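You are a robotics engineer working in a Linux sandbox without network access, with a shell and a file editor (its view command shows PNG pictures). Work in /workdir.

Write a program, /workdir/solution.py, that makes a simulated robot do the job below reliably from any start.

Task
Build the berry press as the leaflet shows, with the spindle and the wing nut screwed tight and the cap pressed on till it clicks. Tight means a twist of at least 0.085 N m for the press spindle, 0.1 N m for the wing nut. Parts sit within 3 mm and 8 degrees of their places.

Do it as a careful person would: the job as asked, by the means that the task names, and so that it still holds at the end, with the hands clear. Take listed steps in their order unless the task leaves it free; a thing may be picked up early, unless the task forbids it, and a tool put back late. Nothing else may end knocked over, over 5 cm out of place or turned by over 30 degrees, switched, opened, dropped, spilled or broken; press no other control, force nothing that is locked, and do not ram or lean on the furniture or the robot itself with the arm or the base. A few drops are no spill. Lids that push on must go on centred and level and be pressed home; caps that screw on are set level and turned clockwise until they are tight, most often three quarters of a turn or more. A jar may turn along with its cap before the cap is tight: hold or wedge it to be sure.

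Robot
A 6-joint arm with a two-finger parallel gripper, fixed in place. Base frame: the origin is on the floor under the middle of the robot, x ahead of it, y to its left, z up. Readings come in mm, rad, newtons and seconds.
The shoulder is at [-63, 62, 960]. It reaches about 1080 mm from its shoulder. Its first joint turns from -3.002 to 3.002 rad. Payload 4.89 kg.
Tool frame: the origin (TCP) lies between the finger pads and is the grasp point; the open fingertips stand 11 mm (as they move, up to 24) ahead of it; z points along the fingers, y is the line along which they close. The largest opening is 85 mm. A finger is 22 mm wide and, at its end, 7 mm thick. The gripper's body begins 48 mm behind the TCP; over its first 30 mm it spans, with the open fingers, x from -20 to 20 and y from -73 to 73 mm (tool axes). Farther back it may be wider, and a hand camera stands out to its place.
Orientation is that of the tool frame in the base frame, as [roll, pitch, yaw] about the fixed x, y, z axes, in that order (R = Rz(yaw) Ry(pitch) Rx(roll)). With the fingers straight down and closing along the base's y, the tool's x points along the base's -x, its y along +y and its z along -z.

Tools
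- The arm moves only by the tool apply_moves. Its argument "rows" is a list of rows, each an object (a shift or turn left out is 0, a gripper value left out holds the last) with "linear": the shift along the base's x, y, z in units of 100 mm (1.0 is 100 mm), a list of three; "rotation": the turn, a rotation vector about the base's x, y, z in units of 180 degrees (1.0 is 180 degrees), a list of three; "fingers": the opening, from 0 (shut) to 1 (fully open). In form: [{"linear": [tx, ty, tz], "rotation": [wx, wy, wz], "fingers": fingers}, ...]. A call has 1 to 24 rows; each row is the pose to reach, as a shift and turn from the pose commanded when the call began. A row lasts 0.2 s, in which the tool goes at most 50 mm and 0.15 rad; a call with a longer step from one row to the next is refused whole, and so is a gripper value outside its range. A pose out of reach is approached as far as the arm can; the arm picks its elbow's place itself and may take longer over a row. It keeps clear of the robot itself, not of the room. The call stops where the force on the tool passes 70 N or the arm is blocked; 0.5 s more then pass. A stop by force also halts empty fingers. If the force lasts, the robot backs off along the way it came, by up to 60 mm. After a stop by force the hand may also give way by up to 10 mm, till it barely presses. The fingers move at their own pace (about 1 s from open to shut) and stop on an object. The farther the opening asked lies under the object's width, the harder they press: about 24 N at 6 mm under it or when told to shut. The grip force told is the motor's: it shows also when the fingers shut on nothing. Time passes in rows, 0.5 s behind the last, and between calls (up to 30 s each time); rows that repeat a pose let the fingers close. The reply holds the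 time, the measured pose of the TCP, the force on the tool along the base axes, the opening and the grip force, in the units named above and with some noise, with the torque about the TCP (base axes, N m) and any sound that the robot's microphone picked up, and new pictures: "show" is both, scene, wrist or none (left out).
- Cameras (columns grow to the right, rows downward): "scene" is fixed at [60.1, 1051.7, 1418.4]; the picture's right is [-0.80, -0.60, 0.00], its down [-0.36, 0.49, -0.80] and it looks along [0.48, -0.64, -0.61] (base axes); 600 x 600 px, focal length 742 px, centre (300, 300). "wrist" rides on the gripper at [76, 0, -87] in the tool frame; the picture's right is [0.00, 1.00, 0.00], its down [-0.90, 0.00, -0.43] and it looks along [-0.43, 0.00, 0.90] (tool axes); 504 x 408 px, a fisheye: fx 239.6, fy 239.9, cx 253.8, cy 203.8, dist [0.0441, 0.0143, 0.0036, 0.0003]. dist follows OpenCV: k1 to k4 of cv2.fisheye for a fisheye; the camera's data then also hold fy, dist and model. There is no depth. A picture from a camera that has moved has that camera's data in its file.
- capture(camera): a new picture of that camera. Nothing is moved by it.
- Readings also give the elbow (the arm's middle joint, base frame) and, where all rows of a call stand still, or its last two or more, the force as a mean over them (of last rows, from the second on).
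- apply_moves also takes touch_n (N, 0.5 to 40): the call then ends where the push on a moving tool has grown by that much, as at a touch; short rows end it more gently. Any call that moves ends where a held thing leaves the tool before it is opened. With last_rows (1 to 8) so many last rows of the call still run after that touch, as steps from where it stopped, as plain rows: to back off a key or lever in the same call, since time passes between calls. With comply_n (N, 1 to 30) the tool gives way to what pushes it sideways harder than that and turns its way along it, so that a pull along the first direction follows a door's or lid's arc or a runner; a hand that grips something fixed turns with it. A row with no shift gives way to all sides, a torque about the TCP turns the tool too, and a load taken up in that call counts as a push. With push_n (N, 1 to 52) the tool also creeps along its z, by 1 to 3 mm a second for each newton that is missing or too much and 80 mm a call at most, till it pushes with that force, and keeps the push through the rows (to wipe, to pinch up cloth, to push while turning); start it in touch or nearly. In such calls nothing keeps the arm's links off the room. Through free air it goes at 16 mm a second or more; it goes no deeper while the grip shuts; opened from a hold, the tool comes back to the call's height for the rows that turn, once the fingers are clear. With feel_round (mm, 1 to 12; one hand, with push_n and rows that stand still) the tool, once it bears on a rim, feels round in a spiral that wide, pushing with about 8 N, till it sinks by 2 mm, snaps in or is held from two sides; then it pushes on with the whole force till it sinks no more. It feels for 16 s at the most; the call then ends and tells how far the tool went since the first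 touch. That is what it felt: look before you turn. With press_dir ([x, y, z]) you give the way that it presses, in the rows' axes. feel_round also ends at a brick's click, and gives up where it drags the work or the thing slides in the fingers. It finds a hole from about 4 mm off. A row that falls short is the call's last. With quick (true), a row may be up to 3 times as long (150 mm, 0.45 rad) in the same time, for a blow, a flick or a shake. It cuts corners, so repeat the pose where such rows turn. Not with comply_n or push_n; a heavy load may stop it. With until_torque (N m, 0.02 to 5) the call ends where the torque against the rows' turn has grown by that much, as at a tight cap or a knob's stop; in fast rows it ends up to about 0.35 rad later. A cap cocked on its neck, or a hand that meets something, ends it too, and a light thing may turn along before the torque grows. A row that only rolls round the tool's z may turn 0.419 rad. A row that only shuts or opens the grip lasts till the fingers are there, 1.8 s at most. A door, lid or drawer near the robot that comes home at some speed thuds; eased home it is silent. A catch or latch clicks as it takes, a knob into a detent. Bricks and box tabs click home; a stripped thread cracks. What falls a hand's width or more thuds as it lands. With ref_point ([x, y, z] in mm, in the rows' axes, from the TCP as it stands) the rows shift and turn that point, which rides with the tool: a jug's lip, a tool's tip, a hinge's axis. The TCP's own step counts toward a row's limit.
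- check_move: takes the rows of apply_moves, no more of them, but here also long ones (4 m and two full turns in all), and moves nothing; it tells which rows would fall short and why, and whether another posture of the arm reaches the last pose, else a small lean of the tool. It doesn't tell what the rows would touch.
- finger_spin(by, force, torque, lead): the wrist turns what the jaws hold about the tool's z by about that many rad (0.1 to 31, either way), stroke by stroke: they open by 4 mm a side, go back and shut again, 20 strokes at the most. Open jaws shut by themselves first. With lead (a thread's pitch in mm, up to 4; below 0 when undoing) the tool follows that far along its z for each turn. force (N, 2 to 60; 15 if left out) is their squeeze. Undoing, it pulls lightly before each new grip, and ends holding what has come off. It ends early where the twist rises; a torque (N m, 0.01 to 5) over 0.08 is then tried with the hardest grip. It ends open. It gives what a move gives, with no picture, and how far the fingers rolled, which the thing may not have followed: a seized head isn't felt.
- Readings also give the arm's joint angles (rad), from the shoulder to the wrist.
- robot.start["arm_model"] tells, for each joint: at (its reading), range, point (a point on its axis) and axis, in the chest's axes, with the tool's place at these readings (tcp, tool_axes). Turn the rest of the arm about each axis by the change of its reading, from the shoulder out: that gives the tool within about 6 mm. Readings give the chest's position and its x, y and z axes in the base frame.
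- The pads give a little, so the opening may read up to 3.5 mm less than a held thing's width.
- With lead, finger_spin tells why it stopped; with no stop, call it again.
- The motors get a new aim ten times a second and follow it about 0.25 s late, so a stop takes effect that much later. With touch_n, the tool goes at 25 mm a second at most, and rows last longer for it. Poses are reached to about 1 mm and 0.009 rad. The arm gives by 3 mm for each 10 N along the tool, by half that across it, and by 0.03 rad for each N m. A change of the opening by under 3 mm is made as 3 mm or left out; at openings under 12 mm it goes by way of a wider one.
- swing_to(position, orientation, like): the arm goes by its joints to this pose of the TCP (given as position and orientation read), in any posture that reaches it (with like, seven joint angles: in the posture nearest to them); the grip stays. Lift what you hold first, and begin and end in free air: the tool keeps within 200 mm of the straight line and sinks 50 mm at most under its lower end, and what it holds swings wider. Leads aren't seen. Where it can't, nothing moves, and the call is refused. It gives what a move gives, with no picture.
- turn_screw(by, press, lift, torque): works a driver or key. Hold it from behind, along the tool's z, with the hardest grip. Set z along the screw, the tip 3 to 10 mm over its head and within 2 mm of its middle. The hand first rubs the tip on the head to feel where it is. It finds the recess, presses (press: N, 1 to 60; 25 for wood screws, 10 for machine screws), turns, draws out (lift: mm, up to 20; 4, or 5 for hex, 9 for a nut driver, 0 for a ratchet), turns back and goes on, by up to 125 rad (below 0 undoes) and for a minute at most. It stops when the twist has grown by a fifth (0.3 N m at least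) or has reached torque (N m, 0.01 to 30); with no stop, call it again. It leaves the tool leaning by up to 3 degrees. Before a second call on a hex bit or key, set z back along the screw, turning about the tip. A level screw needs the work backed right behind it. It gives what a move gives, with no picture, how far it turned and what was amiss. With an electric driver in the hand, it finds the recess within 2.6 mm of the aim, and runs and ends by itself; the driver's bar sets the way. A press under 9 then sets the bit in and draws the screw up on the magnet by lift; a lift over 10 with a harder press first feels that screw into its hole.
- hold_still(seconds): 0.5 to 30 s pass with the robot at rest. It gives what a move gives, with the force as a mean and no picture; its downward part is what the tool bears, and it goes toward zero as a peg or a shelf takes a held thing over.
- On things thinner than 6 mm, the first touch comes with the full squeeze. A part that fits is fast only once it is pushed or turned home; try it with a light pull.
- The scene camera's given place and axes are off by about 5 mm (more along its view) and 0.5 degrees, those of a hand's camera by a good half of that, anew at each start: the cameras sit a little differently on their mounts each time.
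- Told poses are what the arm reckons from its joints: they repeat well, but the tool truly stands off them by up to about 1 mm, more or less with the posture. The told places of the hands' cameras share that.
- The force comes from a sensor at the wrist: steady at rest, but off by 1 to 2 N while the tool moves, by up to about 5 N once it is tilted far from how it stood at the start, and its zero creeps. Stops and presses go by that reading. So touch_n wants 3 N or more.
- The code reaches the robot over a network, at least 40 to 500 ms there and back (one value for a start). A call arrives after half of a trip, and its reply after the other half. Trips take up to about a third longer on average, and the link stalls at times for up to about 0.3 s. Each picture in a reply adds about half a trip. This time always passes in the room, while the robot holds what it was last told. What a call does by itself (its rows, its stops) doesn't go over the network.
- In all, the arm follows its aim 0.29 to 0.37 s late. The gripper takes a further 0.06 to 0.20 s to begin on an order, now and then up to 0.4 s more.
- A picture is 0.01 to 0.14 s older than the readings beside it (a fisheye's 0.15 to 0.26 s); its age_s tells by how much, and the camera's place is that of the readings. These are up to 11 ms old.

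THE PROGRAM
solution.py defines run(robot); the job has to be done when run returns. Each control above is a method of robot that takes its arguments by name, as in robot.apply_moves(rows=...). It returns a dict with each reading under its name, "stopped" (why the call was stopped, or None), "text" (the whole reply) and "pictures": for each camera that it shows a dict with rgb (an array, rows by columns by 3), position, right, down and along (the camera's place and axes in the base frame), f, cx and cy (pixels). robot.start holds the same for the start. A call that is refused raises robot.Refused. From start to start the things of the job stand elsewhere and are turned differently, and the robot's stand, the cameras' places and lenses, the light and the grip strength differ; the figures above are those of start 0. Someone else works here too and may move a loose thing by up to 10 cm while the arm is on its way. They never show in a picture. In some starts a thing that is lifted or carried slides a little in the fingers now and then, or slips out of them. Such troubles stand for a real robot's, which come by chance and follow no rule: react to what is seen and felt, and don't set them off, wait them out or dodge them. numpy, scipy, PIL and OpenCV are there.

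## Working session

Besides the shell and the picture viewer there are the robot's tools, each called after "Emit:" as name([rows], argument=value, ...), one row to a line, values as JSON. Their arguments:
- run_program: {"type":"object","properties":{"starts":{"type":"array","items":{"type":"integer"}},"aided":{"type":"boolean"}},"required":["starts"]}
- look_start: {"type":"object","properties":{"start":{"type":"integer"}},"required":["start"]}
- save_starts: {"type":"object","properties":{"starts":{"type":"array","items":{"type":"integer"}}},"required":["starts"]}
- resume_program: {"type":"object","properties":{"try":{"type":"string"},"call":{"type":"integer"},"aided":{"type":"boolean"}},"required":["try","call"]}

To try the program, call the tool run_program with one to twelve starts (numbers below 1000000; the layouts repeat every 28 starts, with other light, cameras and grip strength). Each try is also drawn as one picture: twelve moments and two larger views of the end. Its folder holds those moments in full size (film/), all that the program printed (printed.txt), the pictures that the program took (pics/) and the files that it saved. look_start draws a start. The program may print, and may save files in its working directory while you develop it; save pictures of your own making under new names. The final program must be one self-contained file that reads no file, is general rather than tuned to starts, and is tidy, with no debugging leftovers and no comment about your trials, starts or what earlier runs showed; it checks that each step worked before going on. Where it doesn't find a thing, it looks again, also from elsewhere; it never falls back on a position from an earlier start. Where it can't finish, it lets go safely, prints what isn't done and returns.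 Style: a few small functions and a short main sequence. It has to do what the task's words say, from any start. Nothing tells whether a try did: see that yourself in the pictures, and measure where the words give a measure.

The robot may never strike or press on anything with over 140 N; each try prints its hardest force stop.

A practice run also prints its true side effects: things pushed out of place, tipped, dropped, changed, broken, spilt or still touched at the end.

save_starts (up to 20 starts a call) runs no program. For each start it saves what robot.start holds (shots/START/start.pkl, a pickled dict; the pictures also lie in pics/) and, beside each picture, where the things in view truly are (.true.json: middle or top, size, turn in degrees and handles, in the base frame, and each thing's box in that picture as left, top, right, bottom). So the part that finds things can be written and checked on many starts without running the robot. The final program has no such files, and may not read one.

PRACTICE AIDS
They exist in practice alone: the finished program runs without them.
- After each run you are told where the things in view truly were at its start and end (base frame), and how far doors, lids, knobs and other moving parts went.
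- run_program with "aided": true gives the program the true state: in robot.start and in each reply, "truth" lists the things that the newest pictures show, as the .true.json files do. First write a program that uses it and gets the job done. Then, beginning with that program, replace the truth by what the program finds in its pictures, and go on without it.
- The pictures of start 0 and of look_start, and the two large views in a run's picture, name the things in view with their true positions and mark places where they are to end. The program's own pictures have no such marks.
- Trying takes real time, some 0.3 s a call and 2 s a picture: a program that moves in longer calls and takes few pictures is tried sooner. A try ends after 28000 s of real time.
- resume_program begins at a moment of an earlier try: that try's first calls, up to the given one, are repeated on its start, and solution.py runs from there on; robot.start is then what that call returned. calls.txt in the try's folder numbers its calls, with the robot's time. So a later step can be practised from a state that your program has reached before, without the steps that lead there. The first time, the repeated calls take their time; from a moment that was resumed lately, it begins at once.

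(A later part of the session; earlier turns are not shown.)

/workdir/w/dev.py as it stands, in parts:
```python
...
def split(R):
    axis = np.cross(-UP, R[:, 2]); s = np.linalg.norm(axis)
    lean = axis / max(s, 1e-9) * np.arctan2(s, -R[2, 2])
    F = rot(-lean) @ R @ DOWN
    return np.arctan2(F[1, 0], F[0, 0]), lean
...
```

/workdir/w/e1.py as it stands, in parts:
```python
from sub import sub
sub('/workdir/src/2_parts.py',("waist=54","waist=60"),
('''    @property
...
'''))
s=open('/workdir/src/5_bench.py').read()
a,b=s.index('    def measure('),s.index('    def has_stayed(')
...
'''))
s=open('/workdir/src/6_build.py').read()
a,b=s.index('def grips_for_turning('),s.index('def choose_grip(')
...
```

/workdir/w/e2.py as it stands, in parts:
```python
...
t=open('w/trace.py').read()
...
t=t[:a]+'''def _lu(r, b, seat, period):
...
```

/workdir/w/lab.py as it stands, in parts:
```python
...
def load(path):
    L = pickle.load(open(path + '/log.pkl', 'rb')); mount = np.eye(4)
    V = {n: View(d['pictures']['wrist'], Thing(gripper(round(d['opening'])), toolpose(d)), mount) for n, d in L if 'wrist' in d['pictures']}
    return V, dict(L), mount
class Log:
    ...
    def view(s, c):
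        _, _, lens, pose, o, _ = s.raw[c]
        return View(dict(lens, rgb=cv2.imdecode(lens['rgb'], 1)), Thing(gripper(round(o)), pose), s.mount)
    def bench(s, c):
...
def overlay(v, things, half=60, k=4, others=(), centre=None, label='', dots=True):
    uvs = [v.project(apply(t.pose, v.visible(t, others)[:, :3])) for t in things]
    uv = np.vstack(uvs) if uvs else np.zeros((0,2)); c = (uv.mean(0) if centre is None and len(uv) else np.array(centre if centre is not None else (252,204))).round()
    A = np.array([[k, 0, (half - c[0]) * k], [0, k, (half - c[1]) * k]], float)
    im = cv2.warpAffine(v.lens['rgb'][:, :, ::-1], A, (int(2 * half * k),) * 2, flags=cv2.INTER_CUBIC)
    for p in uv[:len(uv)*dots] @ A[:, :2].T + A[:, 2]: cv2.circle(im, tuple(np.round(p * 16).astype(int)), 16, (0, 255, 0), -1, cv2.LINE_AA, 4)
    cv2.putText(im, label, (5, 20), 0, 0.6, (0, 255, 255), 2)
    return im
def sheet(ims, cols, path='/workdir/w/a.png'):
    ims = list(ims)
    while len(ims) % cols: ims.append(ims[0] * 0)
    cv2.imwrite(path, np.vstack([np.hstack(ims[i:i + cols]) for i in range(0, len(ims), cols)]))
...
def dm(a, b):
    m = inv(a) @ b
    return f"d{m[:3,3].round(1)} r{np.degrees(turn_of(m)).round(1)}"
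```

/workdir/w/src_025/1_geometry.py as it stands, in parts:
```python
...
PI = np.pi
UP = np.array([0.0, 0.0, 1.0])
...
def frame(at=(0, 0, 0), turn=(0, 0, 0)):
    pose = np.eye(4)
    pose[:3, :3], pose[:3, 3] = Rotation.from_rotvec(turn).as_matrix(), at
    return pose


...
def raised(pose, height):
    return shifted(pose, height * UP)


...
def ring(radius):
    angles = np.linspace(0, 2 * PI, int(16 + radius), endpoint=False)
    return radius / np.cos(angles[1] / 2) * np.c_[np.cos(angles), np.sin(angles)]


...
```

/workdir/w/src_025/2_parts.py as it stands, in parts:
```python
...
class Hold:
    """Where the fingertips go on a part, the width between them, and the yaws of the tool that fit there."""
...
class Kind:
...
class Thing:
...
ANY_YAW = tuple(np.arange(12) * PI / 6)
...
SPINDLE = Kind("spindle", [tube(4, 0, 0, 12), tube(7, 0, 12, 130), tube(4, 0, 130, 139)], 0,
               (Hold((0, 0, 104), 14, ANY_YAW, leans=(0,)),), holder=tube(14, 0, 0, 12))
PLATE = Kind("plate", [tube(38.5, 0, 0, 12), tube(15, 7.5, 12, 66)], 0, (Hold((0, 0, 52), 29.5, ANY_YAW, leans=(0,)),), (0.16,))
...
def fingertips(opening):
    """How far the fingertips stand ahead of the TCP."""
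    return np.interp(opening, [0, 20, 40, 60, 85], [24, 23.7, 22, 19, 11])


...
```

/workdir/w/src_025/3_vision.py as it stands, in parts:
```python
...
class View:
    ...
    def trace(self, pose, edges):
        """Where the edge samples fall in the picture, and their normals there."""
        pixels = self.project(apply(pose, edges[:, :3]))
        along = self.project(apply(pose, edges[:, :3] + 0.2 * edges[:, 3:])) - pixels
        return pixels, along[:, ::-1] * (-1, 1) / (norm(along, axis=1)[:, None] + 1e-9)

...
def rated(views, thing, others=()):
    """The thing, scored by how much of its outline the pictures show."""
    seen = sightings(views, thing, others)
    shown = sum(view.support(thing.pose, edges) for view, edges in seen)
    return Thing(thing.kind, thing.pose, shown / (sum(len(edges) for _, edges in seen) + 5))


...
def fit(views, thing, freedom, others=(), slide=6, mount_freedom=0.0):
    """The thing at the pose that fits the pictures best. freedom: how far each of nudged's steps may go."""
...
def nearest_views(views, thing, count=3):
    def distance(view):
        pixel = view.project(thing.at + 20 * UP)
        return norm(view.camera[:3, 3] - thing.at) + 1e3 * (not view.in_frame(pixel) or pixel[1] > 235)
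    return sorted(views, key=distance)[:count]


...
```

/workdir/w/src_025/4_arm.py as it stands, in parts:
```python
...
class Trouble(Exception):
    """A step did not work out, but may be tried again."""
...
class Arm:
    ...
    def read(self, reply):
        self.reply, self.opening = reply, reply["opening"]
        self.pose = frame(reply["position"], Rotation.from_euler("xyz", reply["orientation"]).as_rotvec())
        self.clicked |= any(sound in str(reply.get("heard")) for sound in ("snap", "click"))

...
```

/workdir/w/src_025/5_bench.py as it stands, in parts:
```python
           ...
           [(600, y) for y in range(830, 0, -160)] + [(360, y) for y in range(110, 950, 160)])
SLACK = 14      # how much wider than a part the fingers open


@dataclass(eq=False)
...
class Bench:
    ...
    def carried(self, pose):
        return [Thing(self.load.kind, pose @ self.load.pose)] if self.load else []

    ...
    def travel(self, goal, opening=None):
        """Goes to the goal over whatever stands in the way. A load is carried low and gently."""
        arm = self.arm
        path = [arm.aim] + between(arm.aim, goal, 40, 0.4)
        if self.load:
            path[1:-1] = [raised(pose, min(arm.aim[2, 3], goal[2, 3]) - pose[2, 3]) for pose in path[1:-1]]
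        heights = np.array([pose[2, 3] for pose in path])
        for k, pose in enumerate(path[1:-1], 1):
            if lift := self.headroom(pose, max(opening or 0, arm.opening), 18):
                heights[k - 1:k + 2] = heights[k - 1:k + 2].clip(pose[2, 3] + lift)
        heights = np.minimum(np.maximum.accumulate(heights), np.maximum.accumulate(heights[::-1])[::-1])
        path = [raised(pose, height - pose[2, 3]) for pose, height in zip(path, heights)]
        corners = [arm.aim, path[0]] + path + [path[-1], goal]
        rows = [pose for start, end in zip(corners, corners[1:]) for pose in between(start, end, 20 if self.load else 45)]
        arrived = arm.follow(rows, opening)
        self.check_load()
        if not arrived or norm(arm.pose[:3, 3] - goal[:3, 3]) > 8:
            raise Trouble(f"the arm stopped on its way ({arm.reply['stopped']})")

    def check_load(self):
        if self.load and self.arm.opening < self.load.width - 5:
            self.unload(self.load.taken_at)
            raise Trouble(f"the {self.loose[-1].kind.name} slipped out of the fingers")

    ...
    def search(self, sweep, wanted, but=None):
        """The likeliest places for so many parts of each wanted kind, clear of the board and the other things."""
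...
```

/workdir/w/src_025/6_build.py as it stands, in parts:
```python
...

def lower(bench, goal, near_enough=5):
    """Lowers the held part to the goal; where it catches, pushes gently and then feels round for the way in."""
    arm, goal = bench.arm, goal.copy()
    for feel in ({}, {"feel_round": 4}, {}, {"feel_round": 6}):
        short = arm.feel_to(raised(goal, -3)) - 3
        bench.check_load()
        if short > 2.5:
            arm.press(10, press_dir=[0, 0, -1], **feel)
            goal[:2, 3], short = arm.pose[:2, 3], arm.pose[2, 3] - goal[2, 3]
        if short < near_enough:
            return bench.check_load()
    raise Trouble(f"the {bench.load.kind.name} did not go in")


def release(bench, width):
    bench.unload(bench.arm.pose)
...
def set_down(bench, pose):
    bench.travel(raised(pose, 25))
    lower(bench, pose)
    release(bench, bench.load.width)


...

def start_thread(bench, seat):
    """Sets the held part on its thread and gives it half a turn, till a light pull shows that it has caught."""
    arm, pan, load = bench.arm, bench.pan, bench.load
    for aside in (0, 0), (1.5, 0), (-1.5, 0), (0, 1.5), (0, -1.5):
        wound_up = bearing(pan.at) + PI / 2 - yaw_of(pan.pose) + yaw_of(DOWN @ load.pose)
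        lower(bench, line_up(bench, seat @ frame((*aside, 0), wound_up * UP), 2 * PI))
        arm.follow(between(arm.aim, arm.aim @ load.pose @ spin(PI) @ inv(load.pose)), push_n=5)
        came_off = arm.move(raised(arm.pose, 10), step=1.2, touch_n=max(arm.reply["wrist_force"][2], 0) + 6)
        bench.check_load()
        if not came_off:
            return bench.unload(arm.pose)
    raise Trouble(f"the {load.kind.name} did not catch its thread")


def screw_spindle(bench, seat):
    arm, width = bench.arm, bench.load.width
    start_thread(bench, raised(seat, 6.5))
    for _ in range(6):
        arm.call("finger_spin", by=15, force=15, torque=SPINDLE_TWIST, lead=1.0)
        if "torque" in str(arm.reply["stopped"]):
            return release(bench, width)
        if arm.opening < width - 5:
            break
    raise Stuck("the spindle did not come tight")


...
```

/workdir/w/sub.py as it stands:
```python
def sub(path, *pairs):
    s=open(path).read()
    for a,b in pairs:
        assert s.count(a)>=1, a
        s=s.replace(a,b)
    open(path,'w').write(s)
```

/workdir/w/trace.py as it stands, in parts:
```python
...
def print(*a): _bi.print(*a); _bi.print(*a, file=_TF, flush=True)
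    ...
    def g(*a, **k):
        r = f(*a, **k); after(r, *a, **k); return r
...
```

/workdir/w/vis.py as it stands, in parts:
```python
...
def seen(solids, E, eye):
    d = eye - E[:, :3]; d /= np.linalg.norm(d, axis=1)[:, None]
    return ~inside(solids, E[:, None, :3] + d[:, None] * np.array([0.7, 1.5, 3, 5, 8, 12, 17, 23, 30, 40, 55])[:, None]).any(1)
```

View /workdir/w/a.png

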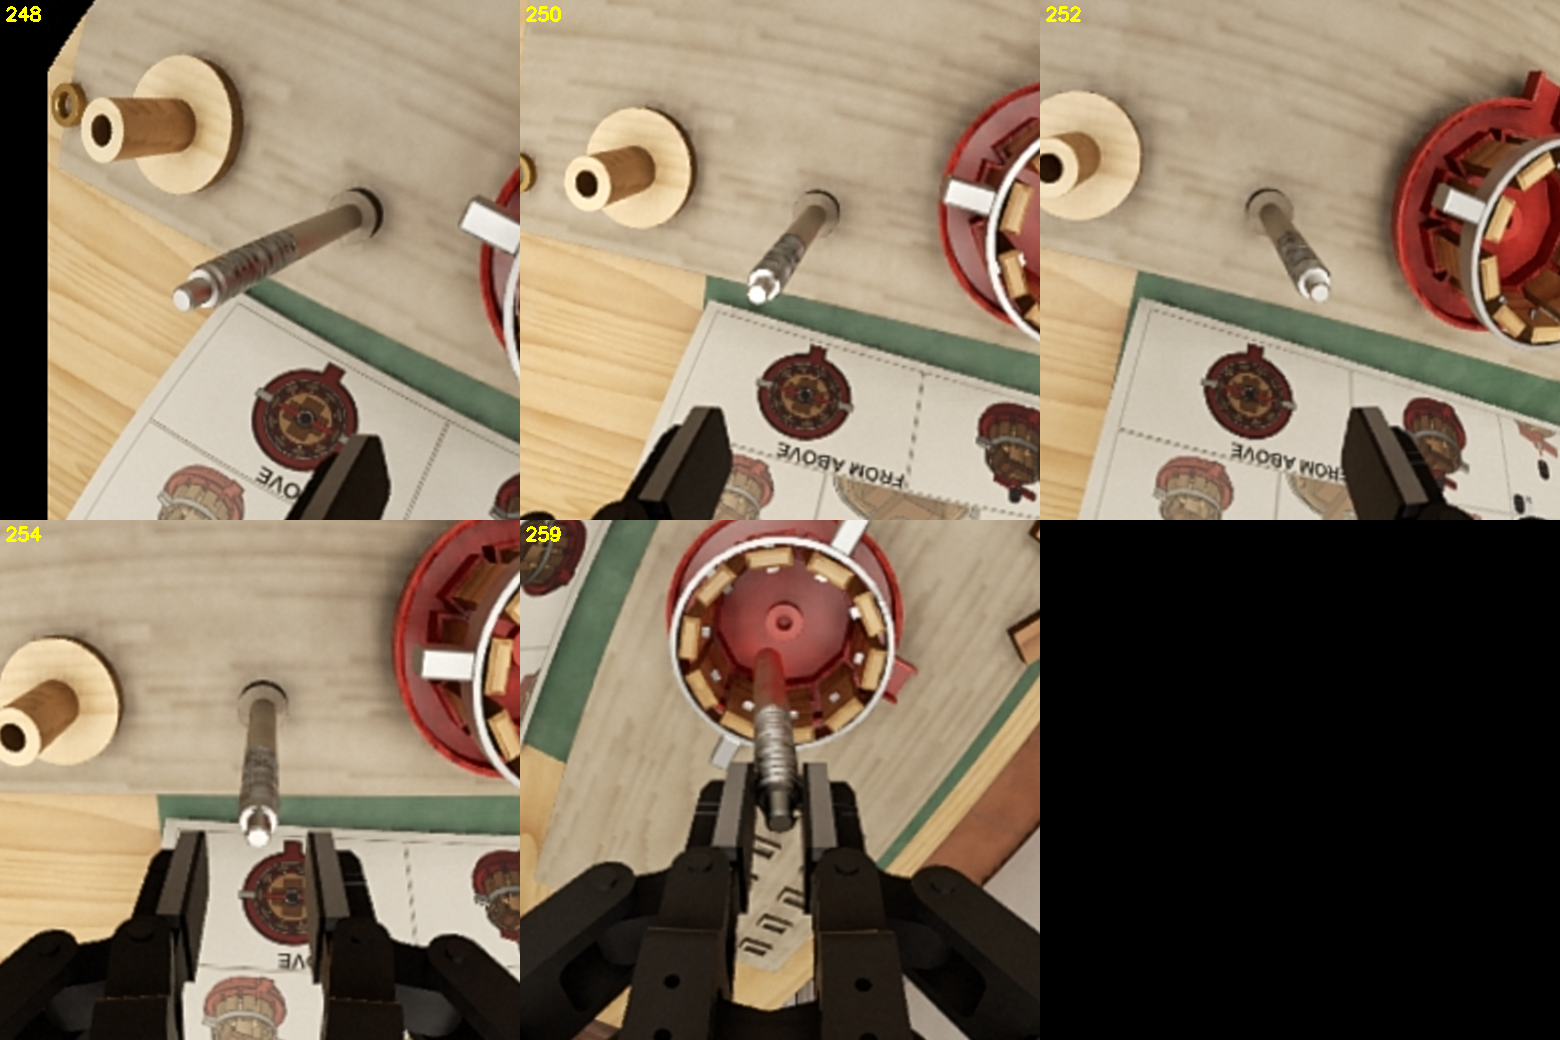

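```bash
cd /workdir/w; cat > t42.py <<'EOF'
exec(open('/workdir/w/lab.py').read())
ims=[]
for r in ('025_start66','025_start64','025_start80'):
    L=Log(r)
    c=[c for c in L.ids if L.raw[c][5]['load'] and L.raw[c][5]['load'][0]=='spindle'][0]
    v=L.view(c); b=L.bench(c); t=b.carried(b.arm.pose)[0]
    ims.append(overlay(v,[t],half=65,k=4,label=str(c),dots=False,centre=(252,225)))
    ims.append(overlay(v,[t],half=65,k=4,label=str(c),centre=(252,225)))
    print(r,rated([v],t).score)
    for dz in range(-30,11,5):
        f=fit([v],Thing(t.kind,raised(t.pose,dz)),(2,2,4,5,5,0),(),4); print('  ',dz,dm(t.pose,f.pose),round(f.score,2))
sheet(ims[::2]+ims[1::2],3)
L=Log('025_start66')
for c in range(255,262):
    if c in L.calls: y=L.calls[c][4]; print(c,L.calls[c][3],y['time'],y['position'],y['wrist_force'],y['opening'],y['grip_force'],y.get('heard'))
EOF
python3 t42.py
```

```text
025_start66 -0.04020831941216271
   -30 d[  0.8  -1.8 -29.1] r[-0.   0.5 -0. ] 0.07
   -25 d[ -0.3  -1.5 -23.7] r[0.2 0.4 0. ] 0.04
   -20 d[ -0.9  -1.2 -20.9] r[0.4 0.3 0. ] 0.05
   -15 d[ -2.1   1.4 -18.3] r[-0.2  0.4 -0. ] 0.03
   -10 d[  0.5   5.6 -12.1] r[1.4 1.4 0. ] -0.01
   -5 d[ 0.5  1.5 -2.9] r[-0.1 -1.9  0. ] -0.01
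   0 d[-0.7  1.6  2.2] r[-0.1 -1.6  0. ] 0.04
   5 d[ 0.7 -2.8  7.8] r[-0.6 -1.4 -0. ] 0.05
   10 d[ 0.1  1.5 12.5] r[-0.1 -1.6  0. ] 0.03
025_start64 0.17024506935555775
   -30 d[  0.2  -0.2 -30.1] r[0.1 0.5 0. ] 0.15
   -25 d[ -0.7   0.  -26.5] r[0.2 0.8 0. ] 0.12
   -20 d[ -1.6  -0.3 -22.8] r[0.  1.5 0. ] 0.2
   -15 d[  3.6  -0.3 -11.6] r[ 0.1 -1.4 -0. ] 0.24
   -10 d[ 1.1 -0.3 -3.9] r[-0.  -1.3 -0. ] 0.2
   -5 d[ 0.7 -0.2 -3.3] r[ 0.2 -0.2 -0. ] 0.24
   0 d[-0.4 -0.1  0.1] r[0.2 0.1 0. ] 0.26
   5 d[ 2.4 -0.4  5. ] r[0.1 0.2 0. ] 0.16
   10 d[-2.  -0.1  5.9] r[0.3 1.5 0. ] 0.2
025_start80 0.19856377684392065
   -30 d[  0.8   0.1 -30.1] r[0.1 0.5 0. ] 0.12
   -25 d[  0.2  -0.5 -28.3] r[-0.3  1.2  0. ] 0.18
   -20 d[ -0.7  -0.3 -23.6] r[-0.2  1.4  0. ] 0.17
   -15 d[  0.6   0.2 -17.3] r[0.1 1.3 0. ] 0.11
   -10 d[ 2.5  0.4 -3.8] r[ 0.5 -1.8 -0. ] 0.24
   -5 d[ 2.4  0.  -4.4] r[ 0.  -0.3 -0. ] 0.24
   0 d[ 1.3 -0.  -1.2] r[0.  0.1 0. ] 0.26
   5 d[ 0.6 -0.1  1. ] r[-0.1  1.1  0. ] 0.14
   10 d[-1.  -0.3  5.5] r[-0.3  2.   0. ] 0.19
255 {'touch_n': 4} 604.2 [610.5, 279.7, 877.8] [-0.5, 0.0, 0.4] 27.6 0.1 None
256 {} 606.0 [610.5, 279.7, 877.9] [-0.4, 0.0, 0.6] 14.0 28.0 None
257 {} 607.7 [610.1, 280.3, 898.2] [-0.3, -0.2, -0.5] 14.0 18.0 None
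258 {} 613.8 [564.7, 419.8, 985.5] [-0.7, 0.0, -0.6] 14.0 28.0 None
260 {} 616.1 [564.8, 420.0, 980.9] [-0.4, -0.5, -1.5] 14.0 27.8 None
261 {'touch_n': 4} 620.5 [565.1, 420.2, 929.8] [0.3, 0.1, 1.0] 14.0 27.9 None
```

View /workdir/w/a.png

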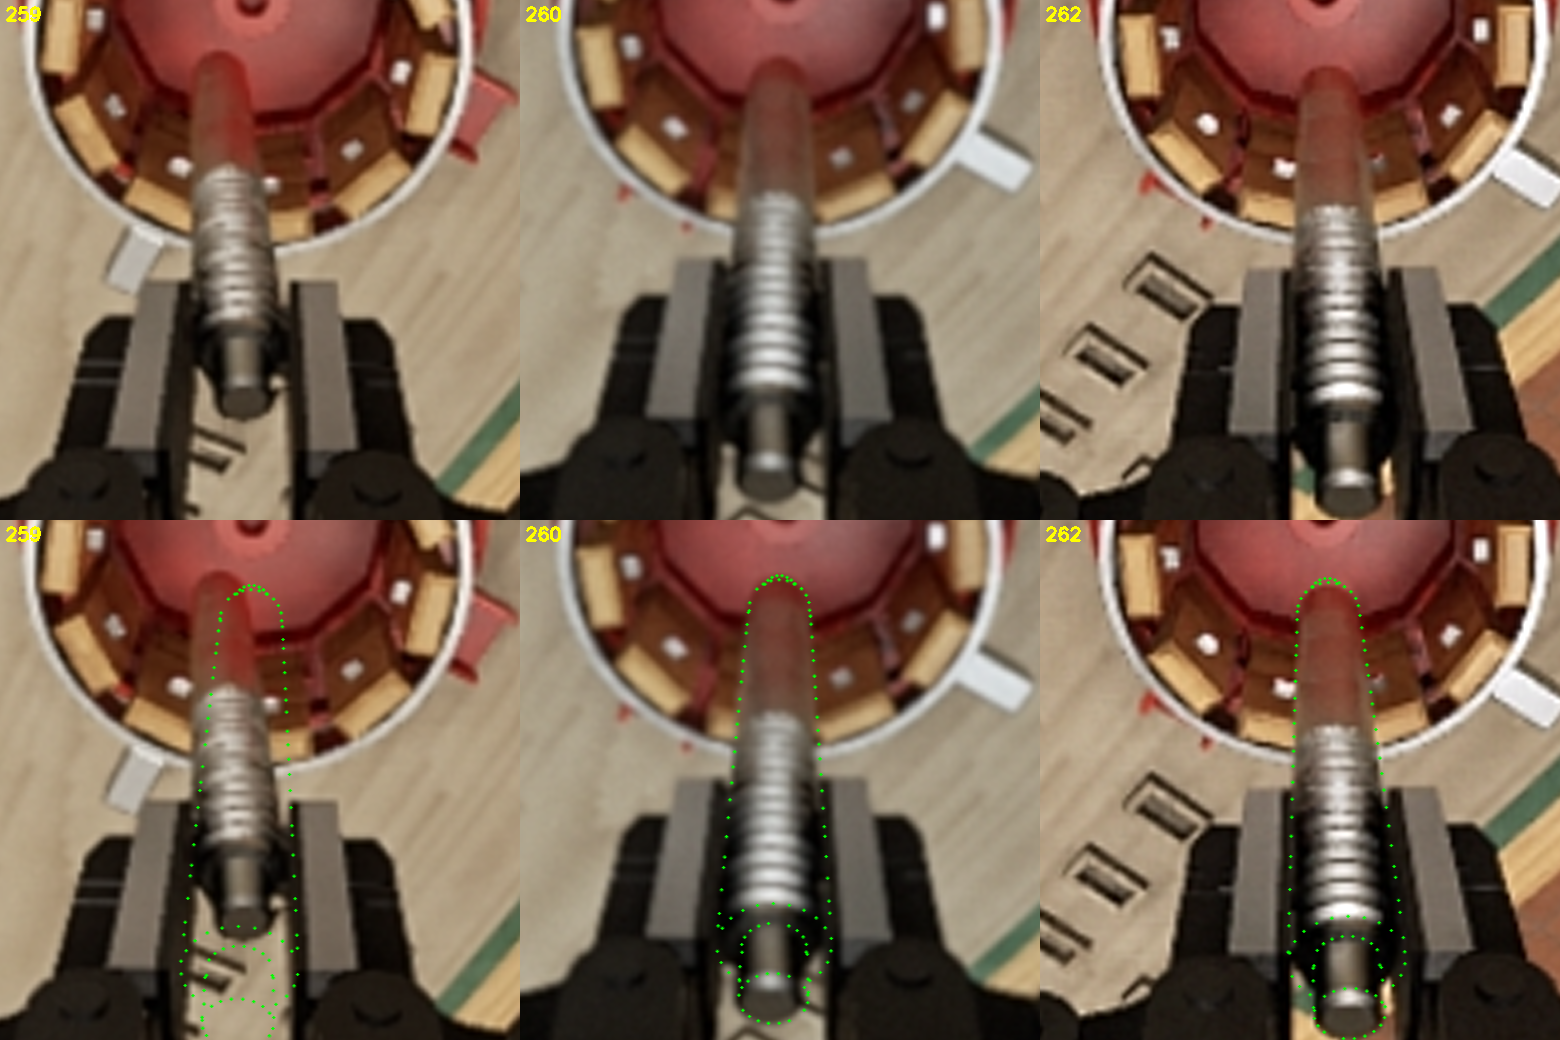

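```bash
cd /workdir/w; cat > t43.py <<'EOF'
import pickle,glob,numpy as np,os,re
for f in sorted(glob.glob('/workdir/runs/02[35]_*/log.pkl')):
    L=pickle.load(open(f,'rb')); C=[e for e in L if e[0]=='call']; out=[]; g=[]
    for a,b,c in zip(C,C[1:],C[2:]):
        ya,yb,yc=a[4],b[4],c[4]
        if ya['grip_force']>5 and abs(yb['position'][2]-ya['position'][2]-20)<2.5 and np.hypot(*(np.array(yb['position'])-ya['position'])[:2])<3 and not b[3] and not a[3] and ya['opening']>3:
            g.append(ya['grip_force'])
            if abs(yb['grip_force']-ya['grip_force'])>2 or abs(yc['grip_force']-ya['grip_force'])>2 or abs(yc['opening']-ya['opening'])>0.5: out.append((b[1],[(y['grip_force'],y['opening']) for y in (ya,yb,yc)]))
    print(f.split('/')[-2],len(g),np.median(g),out)
EOF
python3 t43.py; cd ..; for f in runs/02[35]_*/trace.txt; do python3 - $f <<'EOF'
import sys,re
T=open(sys.argv[1]).read().split('\n'); name=None; o=[]
for i,l in enumerate(T):
    m=re.search(r'stayed (.*?) True',l)
    if m and m.group(1)!='pan': name=m.group(1)
    if 'stayed pan True' in l and ' feel ' in T[i+1]:
        s=float(T[i+1].split('feel')[1].split()[0])-3
        if s>2.5: o.append(f'{name}:{s:.0f}')
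print(sys.argv[1][5:16],' '.join(o))
EOF
done
```

```text
023_start29 17 30.8 []
023_start33 19 33.7 [(158, [(34.0, 8.8), (34.4, 8.8), (28.1, 0.0)])]
023_start34 18 28.7 []
023_start35 18 34.8 []
023_start37 19 34.9 []
023_start40 18 26.8 [(471, [(27.1, 21.6), (26.7, 21.6), (21.9, 0.0)])]
023_start41 18 38.849999999999994 []
023_start42 16 30.8 []
023_start44 18 38.7 []
023_start45 18 34.9 [(42, [(34.9, 9.3), (34.7, 8.7), (34.9, 8.7)]), (61, [(35.0, 9.3), (34.7, 8.7), (34.8, 8.7)]), (80, [(35.0, 9.3), (35.2, 8.7), (34.2, 8.7)]), (118, [(34.8, 9.3), (34.6, 8.7), (35.0, 8.7)]), (138, [(34.4, 9.3), (34.8, 8.7), (35.1, 8.7)]), (216, [(35.2, 9.3), (35.0, 8.7), (34.6, 8.7)])]
023_start52 17 37.8 []
023_start53 18 27.65 [(101, [(27.7, 9.3), (27.6, 8.7), (27.9, 8.7)]), (120, [(27.9, 9.3), (28.0, 8.7), (27.4, 8.7)]), (139, [(28.0, 9.3), (27.6, 8.7), (27.8, 8.7)]), (159, [(27.5, 9.3), (27.5, 9.3), (27.7, 8.7)]), (178, [(28.1, 9.3), (27.8, 8.7), (27.6, 8.7)]), (218, [(28.1, 9.3), (27.9, 9.3), (27.9, 8.7)])]
025_start57 19 29.8 [(146, [(29.5, 9.4), (29.7, 8.6), (29.9, 8.6)])]
025_start64 18 23.8 []
025_start65 18 26.7 []
025_start66 12 27.8 [(257, [(28.0, 14.0), (18.0, 14.0), (28.0, 14.0)])]
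025_start68 18 41.75 []
025_start70 19 35.6 []
025_start74 18 41.9 []
025_start76 19 35.7 []
025_start78 20 36.8 [(62, [(36.5, 9.3), (36.3, 8.7), (37.0, 8.7)])]
025_start80 18 43.849999999999994 []
025_start82 23 28.8 [(344, [(28.4, 28.0), (28.5, 28.0), (21.7, 0.0)])]
025_start83 18 31.0 []
023_start29 stave:13 stave:14 stave:14 stave:14 cap:6
023_start33 stave:15 block:3
023_start34 stave:14 stave:15 stave:14 stave:13 stave:14 block:52 wing nut:5
023_start35 stave:15
023_start37 stave:15
023_start40 stave:14 stave:13 stave:14 stave:14 stave:14 stave:14
023_start41 stave:14 stave:3 stave:13 stave:16
023_start42 stave:14 stave:14 stave:14
023_start44 stave:14 stave:15 stave:3 block:3 block:38
023_start45 stave:14 stave:14 stave:14 block:38 wing nut:5
023_start52 stave:14 stave:14 stave:14 block:51 wing nut:5 wing nut:7 wing nut:6 wing nut:6 wing nut:6 wing nut:7 wing nut:5 wing nut:7
023_start53 stave:14 stave:14 stave:14 block:3
025_start57 stave:14 block:38
025_start64 stave:14 stave:11 stave:14 block:38
025_start65 stave:14 stave:14
025_start66 stave:14 spindle:23
025_start68 
025_start70 
025_start74 
025_start76 stave:14
025_start78 stave:15 stave:14 stave:14 stave:16 wing nut:6 cap:6
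025_start80 stave:3 stave:3 stave:14 stave:14 block:4 cap:7
025_start82 stave:13 stave:14
025_start83 stave:14 stave:14 stave:14 block:52 block:38 wing nut:5
```

```bash
cd /workdir/w; cat > t42.py <<'EOF'
exec(open('/workdir/w/lab.py').read())
ims=[]
L=Log('025_start64'); sp=[t for t in L.bench(L.ids[20]).loose if t.kind is SPINDLE][0]
vs=[L.view(c) for c in L.ids if c>275]
v=nearest_views(vs,sp,1)[0]
ims.append(overlay(v,[Thing(Kind('h',[SPINDLE.holder]),sp.pose)],half=32,k=8,label='empty'))
L=Log('025_start66'); sp=[t for t in L.bench(L.ids[20]).loose if t.kind is SPINDLE][0]
for c in [c for c in L.ids if c>300][:2]:
    ims.append(overlay(L.view(c),[sp],half=128,k=2,label=str(c),dots=False))
sheet(ims,3)
EOF
python3 t42.py; grep -E 'feel |Trying|measure' ../runs/025_start66/trace.txt | tail -32 | cut -c1-100 | awk 'NR%2==1'
```

```text
[ 703.6 c278]   feel 14.3 touch [ 0.1 -0.2] F [0.2, 0.5, -1.5] o 13.6
[ 727.2 c282]   feel 12.3 touch [0.8 0. ] F [-0.2, -0.4, 0.6] o 13.6
[ 750.4 c286]   feel 10.4 touch [0.4 0. ] F [0.3, 0.5, 0.9] o 13.6
Trying again: the spindle did not go in.
[ 781.3 c294]   feel 28.1 touch [0.2 0.1] F [-0.4, 0.0, -1.2] o 13.6
[ 804.5 c298]   feel 24.0 touch [-0.7  0.8] F [-0.3, 0.0, -1.1] o 13.6
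[ 827.4 c302]   feel 20.8 touch [0.1 0.8] F [0.4, -0.2, 0.7] o 13.6
[ 850.6 c306]   feel 18.4 touch [-0.4  0. ] F [0.5, 0.1, 0.8] o 13.6
Trying again: the spindle did not go in.
[ 882.3 c314]   feel 16.0 touch [0.1 0.1] F [-0.2, 0.1, 0.2] o 14.0
[ 905.5 c318]   feel 14.0 touch [0.3 0.2] F [0.7, -0.2, 0.9] o 13.6
[ 928.9 c322]   feel 12.4 touch [0.5 0. ] F [-0.4, -0.5, 0.2] o 14.0
[ 952.2 c326]   feel 10.6 touch [0.5 0.5] F [0.4, 0.2, 0.8] o 13.6
Trying again: the spindle did not go in.
[ 984.3 c334]   feel 8.9 touch [0.7 0.2] F [-0.2, 0.6, 0.9] o 14.0
[1022.5 c345] measure False spindle [609.6 280.  750. ] yaw -0.2 tilt 0.0 s 0.08 d[-1.7  0.8 -4. ] r
```

View /workdir/w/a.png

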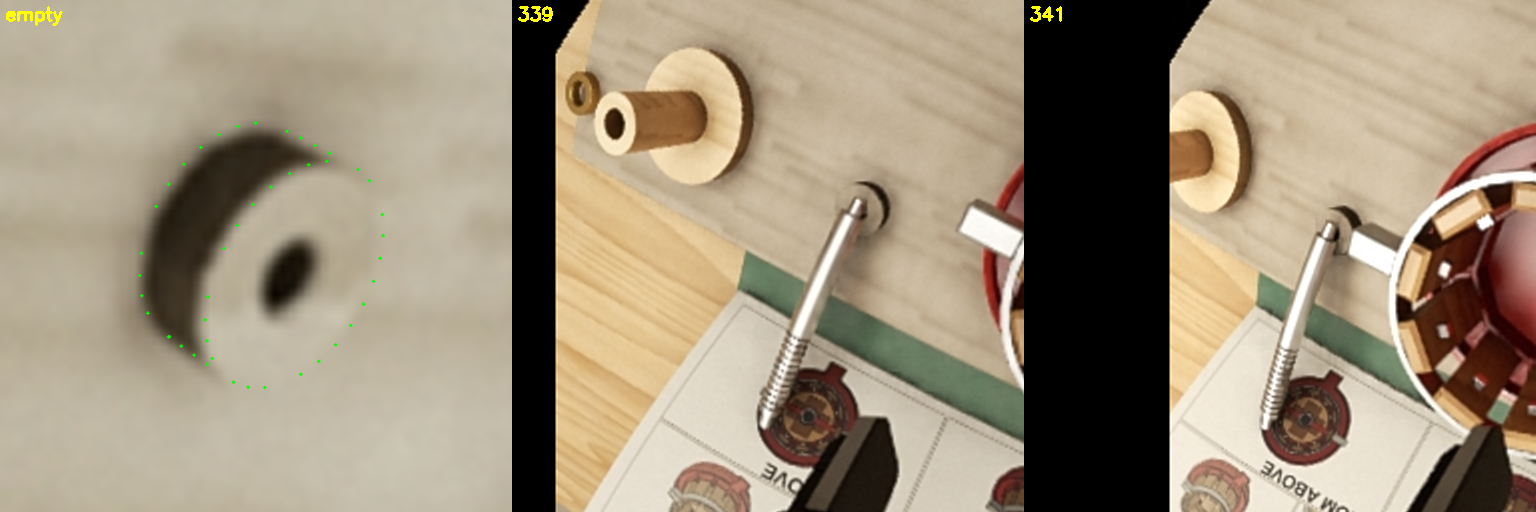

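```bash
cd /workdir/w; cat > t44.py <<'EOF'
exec(open('/workdir/w/lab.py').read())
import os
def tilt_fit(v,pose,load,slid):
    tips=frame((fingertips(load.width)-5)*UP); s=frame(slid*UP)@load.pose
    R=[(rated([v],Thing(load.kind,pose@tips@frame(turn=(a,b,0))@inv(tips)@s)),a,b) for a,b in product(np.arange(-0.1,0.101,0.01),repeat=2)]
    t,a,b=max(R,key=lambda r:r[0].score); return t,(inv(pose)@t.pose-s)[:2,3]
ims=[]
for r in sys.argv[1:]:
    r=os.path.basename(r); L=Log(r)
    c=[c for c in L.ids if L.raw[c][5]['load'] and L.raw[c][5]['load'][0]=='spindle'][0]
    v=L.view(c); b=L.bench(c); t0=time.time()
    for slid in ((14,18,22) if '66' in r else (0,)):
        t,d=tilt_fit(v,b.arm.pose,b.load,slid); print(r,slid,d.round(1),round(t.score,2),round(time.time()-t0,1))
        if '66' in r: ims.append(overlay(v,[t],half=65,k=4,label=str(slid),centre=(252,225)))
if ims: sheet(ims,3)
EOF
(python3 t44.py ../runs/023_* > o1 2>&1 & python3 t44.py ../runs/025_* > o2 2>&1; wait); cat o1 o2
```

```text
023_start29 0 [-2.2 -0. ] 0.24 0.7
023_start33 0 [-1.1  0. ] 0.18 0.6
023_start34 0 [-5.4 -2.2] 0.19 0.6
023_start35 0 [ 0. -0.] 0.26 0.6
023_start37 0 [-1.1  0. ] 0.17 0.6
023_start40 0 [ 0.  -1.1] 0.23 0.6
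023_start41 0 [4.4 0. ] 0.22 0.6
023_start42 0 [ 5.5 -1.1] 0.17 0.6
023_start44 0 [7.6 1.1] 0.22 0.6
023_start45 0 [-2.2  0. ] 0.18 0.6
023_start52 0 [ 0. -0.] 0.33 0.6
023_start53 0 [-1.1 -1.1] 0.17 0.6
025_start57 0 [-0.   1.1] 0.22 0.6
025_start64 0 [ 1.1 -0. ] 0.22 0.7
025_start65 0 [0.  1.1] 0.2 0.6
025_start66 14 [-0.  -8.6] 0.16 0.6
025_start66 18 [-1.3 -8.9] 0.23 1.3
025_start66 22 [-2.6 -9.2] 0.18 1.9
025_start68 0 [-2.2  1.1] 0.17 0.6
025_start70 0 [-0.  -1.1] 0.33 0.6
025_start74 0 [0. 0.] 0.22 0.6
025_start76 0 [-1.1 -1.1] 0.19 0.6
025_start78 0 [-1.1 -2.2] 0.23 0.6
025_start80 0 [-1.1 -0. ] 0.22 0.6
025_start82 0 [4.4 0. ] 0.16 0.6
025_start83 0 [ 0.  -1.1] 0.16 0.6
```

View /workdir/w/a.png

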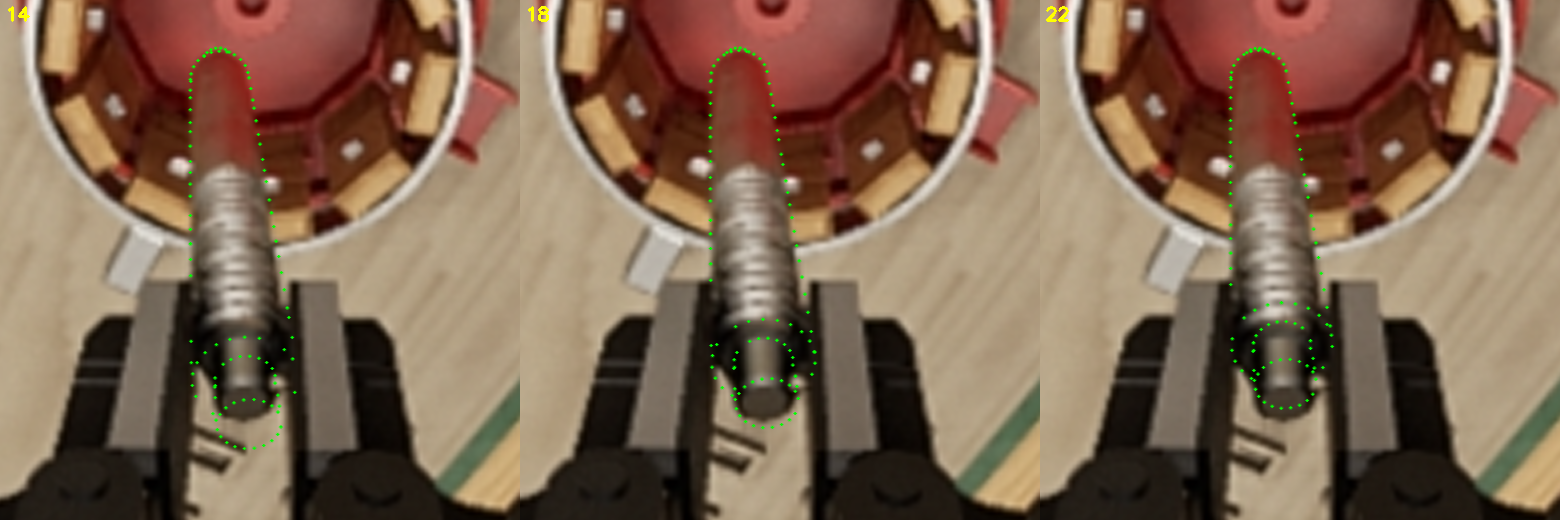

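```bash
cd /workdir/w; cat sub.py; cat > t44.py <<'EOF'
exec(open('/workdir/w/lab.py').read())
import os
def fit_held(views, load):
    pivot = frame((fingertips(load.width) - 5) * UP)
    def pose(way): return pivot @ frame(turn=(*way[:2] / 100, 0)) @ inv(pivot) @ load.pose @ frame(-way[2] * UP)
    def score(way): return np.mean([rated([view], Thing(load.kind, view.hand.pose @ pose(way))).score for view in views]) - 0.003 * norm(way)
    way = max(np.mgrid[-10:11:2, -10:11:2, 0:23:2].reshape(3, -1).T, key=score)
    way = max(way + np.mgrid[-2:3, -2:3, -2:3].reshape(3, -1).T / 2, key=score)
    return way, score(way), score(way*0)
for r in sys.argv[1:]:
    r=os.path.basename(r); L=Log(r); seen=[]; out=[]; t0=time.time()
    for c in [c for c in L.ids if L.raw[c][5]['load']]:
        n=L.raw[c][5]['load'][0]; seen.append(n)
        if seen.count(n) not in (1,6): continue
        v=L.view(c); b=L.bench(c); w,s,s0=fit_held([v],b.load)
        out.append(f"{n[:3]} {w[0]:.0f},{w[1]:.0f},{w[2]:.0f} {s:.2f}/{s0:.2f}")
    print(r[-2:],' | '.join(out),round(time.time()-t0),flush=True)
EOF
(python3 t44.py ../runs/025_start{57,64,65,66,68,70} > o1 2>&1 & python3 t44.py ../runs/025_start{74,76,78,80,82,83} > o2 2>&1; wait); cat o1 o2
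```

```text
def sub(path, *pairs):
    s=open(path).read()
    for a,b in pairs:
        assert s.count(a)>=1, a
        s=s.replace(a,b)
    open(path,'w').write(s)
57 sta -1,-3,0 0.41/0.29 | sta -2,6,2 0.31/0.25 | hoo -1,2,2 0.60/0.29 | spi -0,0,-1 0.25/0.22 | pla 2,-1,0 0.39/0.29 | blo 4,-2,0 0.36/0.26 | was 1,-6,0 0.26/0.24 | win 5,0,0 0.35/0.25 | cap -1,6,0 0.21/0.17 20
64 sta 0,-1,0 0.49/0.26 | sta -1,-2,0 0.30/0.25 | hoo 0,-1,-1 0.56/0.43 | spi 0,1,0 0.22/0.17 | pla 0,0,0 0.46/0.44 | blo -2,0,-1 0.43/0.31 | was 4,8,0 0.15/0.06 | win -7,-2,2 0.28/0.15 | cap -2,4,0 0.18/0.13 20
65 sta 1,-3,0 0.38/0.25 | sta 0,4,2 0.17/0.12 | hoo -2,1,0 0.59/0.36 | spi -0,-4,14 0.23/0.18 | pla 1,-2,0 0.40/0.34 | blo -4,0,0 0.30/0.28 | was 7,-10,0 0.20/0.15 | win 2,3,-0 0.27/0.17 | cap -4,6,0 0.20/0.16 21
66 sta 0,-0,2 0.46/0.26 | sta -2,11,2 0.30/0.22 | hoo -1,-8,-1 0.61/0.14 | spi 8,2,4 0.20/-0.04 10
68 sta 0,2,-0 0.36/0.25 | sta -0,-1,0 0.32/0.26 | hoo -1,1,0 0.60/0.49 | spi -0,-6,18 0.22/0.12 | pla 1,0,2 0.42/0.20 | blo 7,0,0 0.32/0.23 | was 0,-1,1 0.32/0.30 | win 4,1,-0 0.32/0.21 | cap -0,-1,1 0.25/0.16 20
70 sta -2,-2,0 0.53/0.36 | sta 0,-2,0 0.26/0.19 | hoo -0,1,-0 0.32/0.20 | spi 1,-1,-0 0.36/0.27 | pla 0,-1,0 0.44/0.42 | blo 0,-2,0 0.35/0.26 | was -2,-4,-1 0.25/0.17 | win -3,-5,0 0.34/0.28 | cap 2,6,0 0.23/0.21 18
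74 sta 0,-2,0 0.30/0.26 | sta 3,1,1 0.24/0.20 | hoo -0,1,1 0.65/0.59 | spi 0,-6,18 0.25/0.22 | pla 0,-1,0 0.38/0.36 | blo -3,-4,0 0.31/0.19 | was 10,-10,-0 0.22/0.17 | win 3,-2,-0 0.39/0.29 | cap 11,0,19 0.16/0.04 19
76 sta -1,-4,0 0.35/0.30 | sta 0,0,0 0.21/0.21 | hoo -2,-1,-1 0.56/0.30 | spi 0,-4,10 0.20/0.15 | pla -0,-1,1 0.44/0.42 | blo 6,4,0 0.39/0.28 | was 6,-4,0 0.26/0.25 | win 2,-4,-0 0.37/0.32 | cap 8,-8,0 0.24/0.14 20
78 sta -2,-4,0 0.37/0.12 | sta 3,-3,0 0.26/0.04 | hoo 4,-5,-1 0.28/0.12 | spi 2,-0,0 0.23/0.05 | pla -0,-1,0 0.43/0.40 | blo 10,-8,0 0.25/0.11 | was -2,-6,0 0.23/0.21 | win 11,-9,0 0.11/0.07 | cap 0,-6,0 0.16/0.13 20
80 sta -2,2,0 0.35/0.14 | sta 0,3,-1 0.27/0.17 | hoo -4,-1,-0 0.49/0.10 | spi 0,-6,18 0.28/0.20 | pla -0,-1,-1 0.40/0.35 | blo 4,-2,4 0.22/-0.03 | was -3,-10,2 0.29/0.22 | win -2,0,3 0.11/0.07 | cap -11,-1,18 0.11/0.07 21
82 sta -2,-0,-1 0.32/0.18 | sta -1,-1,-0 0.29/0.27 | hoo -0,1,-0 0.57/0.27 | spi 0,-4,10 0.23/0.10 | pla -0,-1,0 0.38/0.35 | blo 5,3,0 0.30/0.21 | was 2,-2,0 0.31/0.23 | win -2,5,-0 0.30/0.14 | cap 4,6,0 0.20/0.12 19
83 sta 2,-1,-1 0.29/0.23 | sta 0,8,0 0.30/0.30 | hoo -8,-4,0 0.37/0.27 | spi 0,-2,6 0.16/0.14 | pla 1,-1,0 0.50/0.46 | blo 1,5,-1 0.33/0.16 | was -1,-10,-0 0.32/0.29 | win -4,-2,0 0.36/0.29 | cap -4,6,0 0.24/0.17 18
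```

```bash
cd /workdir/w; python3 - <<'EOF'
from sub import sub
sub('/workdir/src/2_parts.py',("(Hold((0, 0, 104), 14, ANY_YAW, leans=(0,)),)","(Hold((0, 0, 88), 14, ANY_YAW, leans=(0,)),)"))
sub('/workdir/src/5_bench.py',
("SLACK = 14      # how much wider than a part the fingers open\n","SLACK = 14      # how much wider than a part the fingers open\nSLIDE = 28      # how far a part may slide down in the fingers\n"),
("max(opening or 0, arm.opening), 18):","max(opening or 0, arm.opening), SLIDE + 4 if self.load else 18):"))
sub('/workdir/src/6_build.py',
('''def lower(bench, goal, near_enough=5):
    """Lowers the held part to the goal; where it catches, pushes gently and then feels round for the way in."""''',
'''def lower(bench, goal, near_enough=5, at_worst=0):
    """Lowers the held part to the goal; where it catches, pushes gently and then feels round for the way in."""'''),
('''        if short < near_enough:
            return bench.check_load()
    raise Trouble(f"the {bench.load.kind.name} did not go in")
''','''        if short < near_enough:
            break
    bench.check_load()
    if short >= max(near_enough, at_worst):
        raise Trouble(f"the {bench.load.kind.name} did not go in")
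'''),
("    lower(bench, pose)\n","    lower(bench, pose, at_worst=SLIDE)\n"),
("    bench.travel(raised(pose, 25))\n","    bench.travel(raised(pose, SLIDE + 12))\n"),
("def start_thread(bench, seat):","def start_thread(bench, seat, near_enough=5):"),
("wound_up * UP), 2 * PI))","wound_up * UP), 2 * PI), near_enough)"),
("start_thread(bench, raised(seat, 6.5))","start_thread(bench, raised(seat, 6.5), SLIDE)"),
("for aside in (0, 0), (1.5, 0), (-1.5, 0), (0, 1.5), (0, -1.5):","for aside in [(0, 0), *ring(1.5)[::4], *ring(3.5)[::3]]:"),
)
EOF
cat > t45.py <<'EOF'
exec(open('/workdir/w/lab.py').read())
print(ring(1.5)[::4], ring(3.5)[::3])
import re
for r in ('024_start24','024_start0','024_start14','024_start27','024_start12','024_start9'):
    print(r); print('\n'.join(l[:150] for l in open(f'/workdir/runs/{r}/trace.txt') .read().split('\n') if ('measure' in l and 'stave' in l and float(l.split('tilt')[1].split()[0])>45) or 'truth' in l and float(l.split('tilt')[1].split()[0])>45)[:900])
EOF
python3 t45.py
```

```text
[[ 1.53  0.  ]
 [ 0.14  1.52]
 [-1.5   0.28]
 [-0.42 -1.47]
 [ 1.42 -0.55]] [[ 3.55  0.  ]
 [ 1.94  2.97]
 [-1.43  3.25]
 [-3.5   0.58]
 [-2.4  -2.61]
 [ 0.87 -3.44]
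 [ 3.36 -1.15]]
024_start24
[ 131.3 c57] measure False 0.14 stave [319.7 723.1 754.5] yaw -89.8 tilt 85.4 s 0.16 d[ 0. -0.  0.] r[ 0.  0. -0.] []
[ 183.0 c89] measure False 0.00 stave [298.9 394.9 745.2] yaw -100.4 tilt 88.8 s 0.13 d[ 0. -0.  0.] r[-0.  0. -0.] []
[ 229.1 c117] measure False 0.11 stave [318.8 568.8 744.6] yaw 90.0 tilt 85.4 s 0.02 d[ 0. -0.  0.] r[ 0.  0. -0.] []
024_start0
[ 380.8 c191] measure False 0.03 stave [321.4 504.7 754.6] yaw -89.5 tilt 85.4 s 0.22 d[-0. -0.  0.] r[-0. -0. -0.] []
[ 395.6 c201] measure False 0.05 stave [341.5 392.1 744.5] yaw 89.6 tilt 85.4 s 0.07 d[ 0.  0. -0.] r[ 0.  0. -0.] []
[ 438.8 c227] measure False 0.00 stave [349.8 331.6 754.6] yaw 90.1 tilt 85.4 s 0.13 d[ 0. -0.  0.] r[-0.  0. -0.] []
024_start14
[ 143.4 c57] measure False 0.15 stave [270.3 708.2 754.6] yaw 89.3 tilt 85.4 s 0.32 d[-0. -0.  0.] r[-0.  0. -0.] []
[ 202.2 c89] measure False 0.03 stave [263.2 582.5 780.1] yaw -111.1 tilt 96.6 s 0.18 d[ 0. -0.  0.] r[-0.  0.  0.] []
[ 253.5 c117] measure False 0.13 stave [271.  693.2 754.3] yaw 98.6 tilt 84.9 s 0.15 d[ 0.  0. -0.] r[-0. -0. -0.] []
024_start27
[ 140.3 c56] measure False 0.06 stave [419.9 611.9 744.5] yaw 89.8 tilt 85.4 s 0.22 d[0. 0. 0.] r[ 0. -0.  0.] []
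[ 197.4 c88] measure False 0.05 stave [420.3 281.2 747.5] yaw 82.6 tilt 93.1 s 0.13 d[ 0. -0.  0.] r[ 0. -0. -0.] []
[ 248.7 c116] measure False 0.04 stave [390.2 475.2 754.9] yaw -80.4 tilt 92.9 s 0.11 d[ 0. -0. -0.] r[-0.  0.  0.] []
024_start12
[ 126.5 c57] measure False 0.08 stave [420.5 680.  744.5] yaw -90.4 tilt 85.4 s 0.24 d[0. 0. 0.] r[ 0. -0. -0.] []
[ 412.1 c223] measure True 0.43 stave [554.6 665.5 754.3] yaw 14.9 tilt 85.4 s 0.43 d[0.1 0.6 0.3] r[-0.2  0.   0. ] [0.35, 0.49]
[ 412.1 c223]   truth [587.0, 674.0, 757.0] yaw -75.0 tilt 85 mine [588.4 674.5 757.1]
[ 518.5 c292] measure False 0.07 stave [421.2 605.3 744.7] yaw 84.3 tilt 89.7 s 0.23 d[0. 0. 0.] r[-0.  0. -0.] []
[ 560.0 c320] measure False 0.12 stave [418.6 360.6 751.2] yaw 75.9 tilt 86.3 s 0.24 d[ 0. -0.  0.] r[ 0. -0. -0.] []
024_start9
[ 149.7 c57] measure False 0.10 stave [320.1 834.6 749.6] yaw 86.6 tilt 86.6 s 0.19 d[ 0. -0.  0.] r[ 0. -0.  0.] []
[ 168.0 c67] measure False 0.10 stave [313.6 832.6 751.7] yaw 86.0 tilt 87.5 s 0.21 d[ 0. -0.  0.] r[-0.  0.  0.] []
[ 219.1 c93] measure False 0.05 stave [320.7 487.  758.5] yaw -96.7 tilt 98.8 s 0.13 d[-0.  0.  0.] r[-0.  0.  0.] []
```

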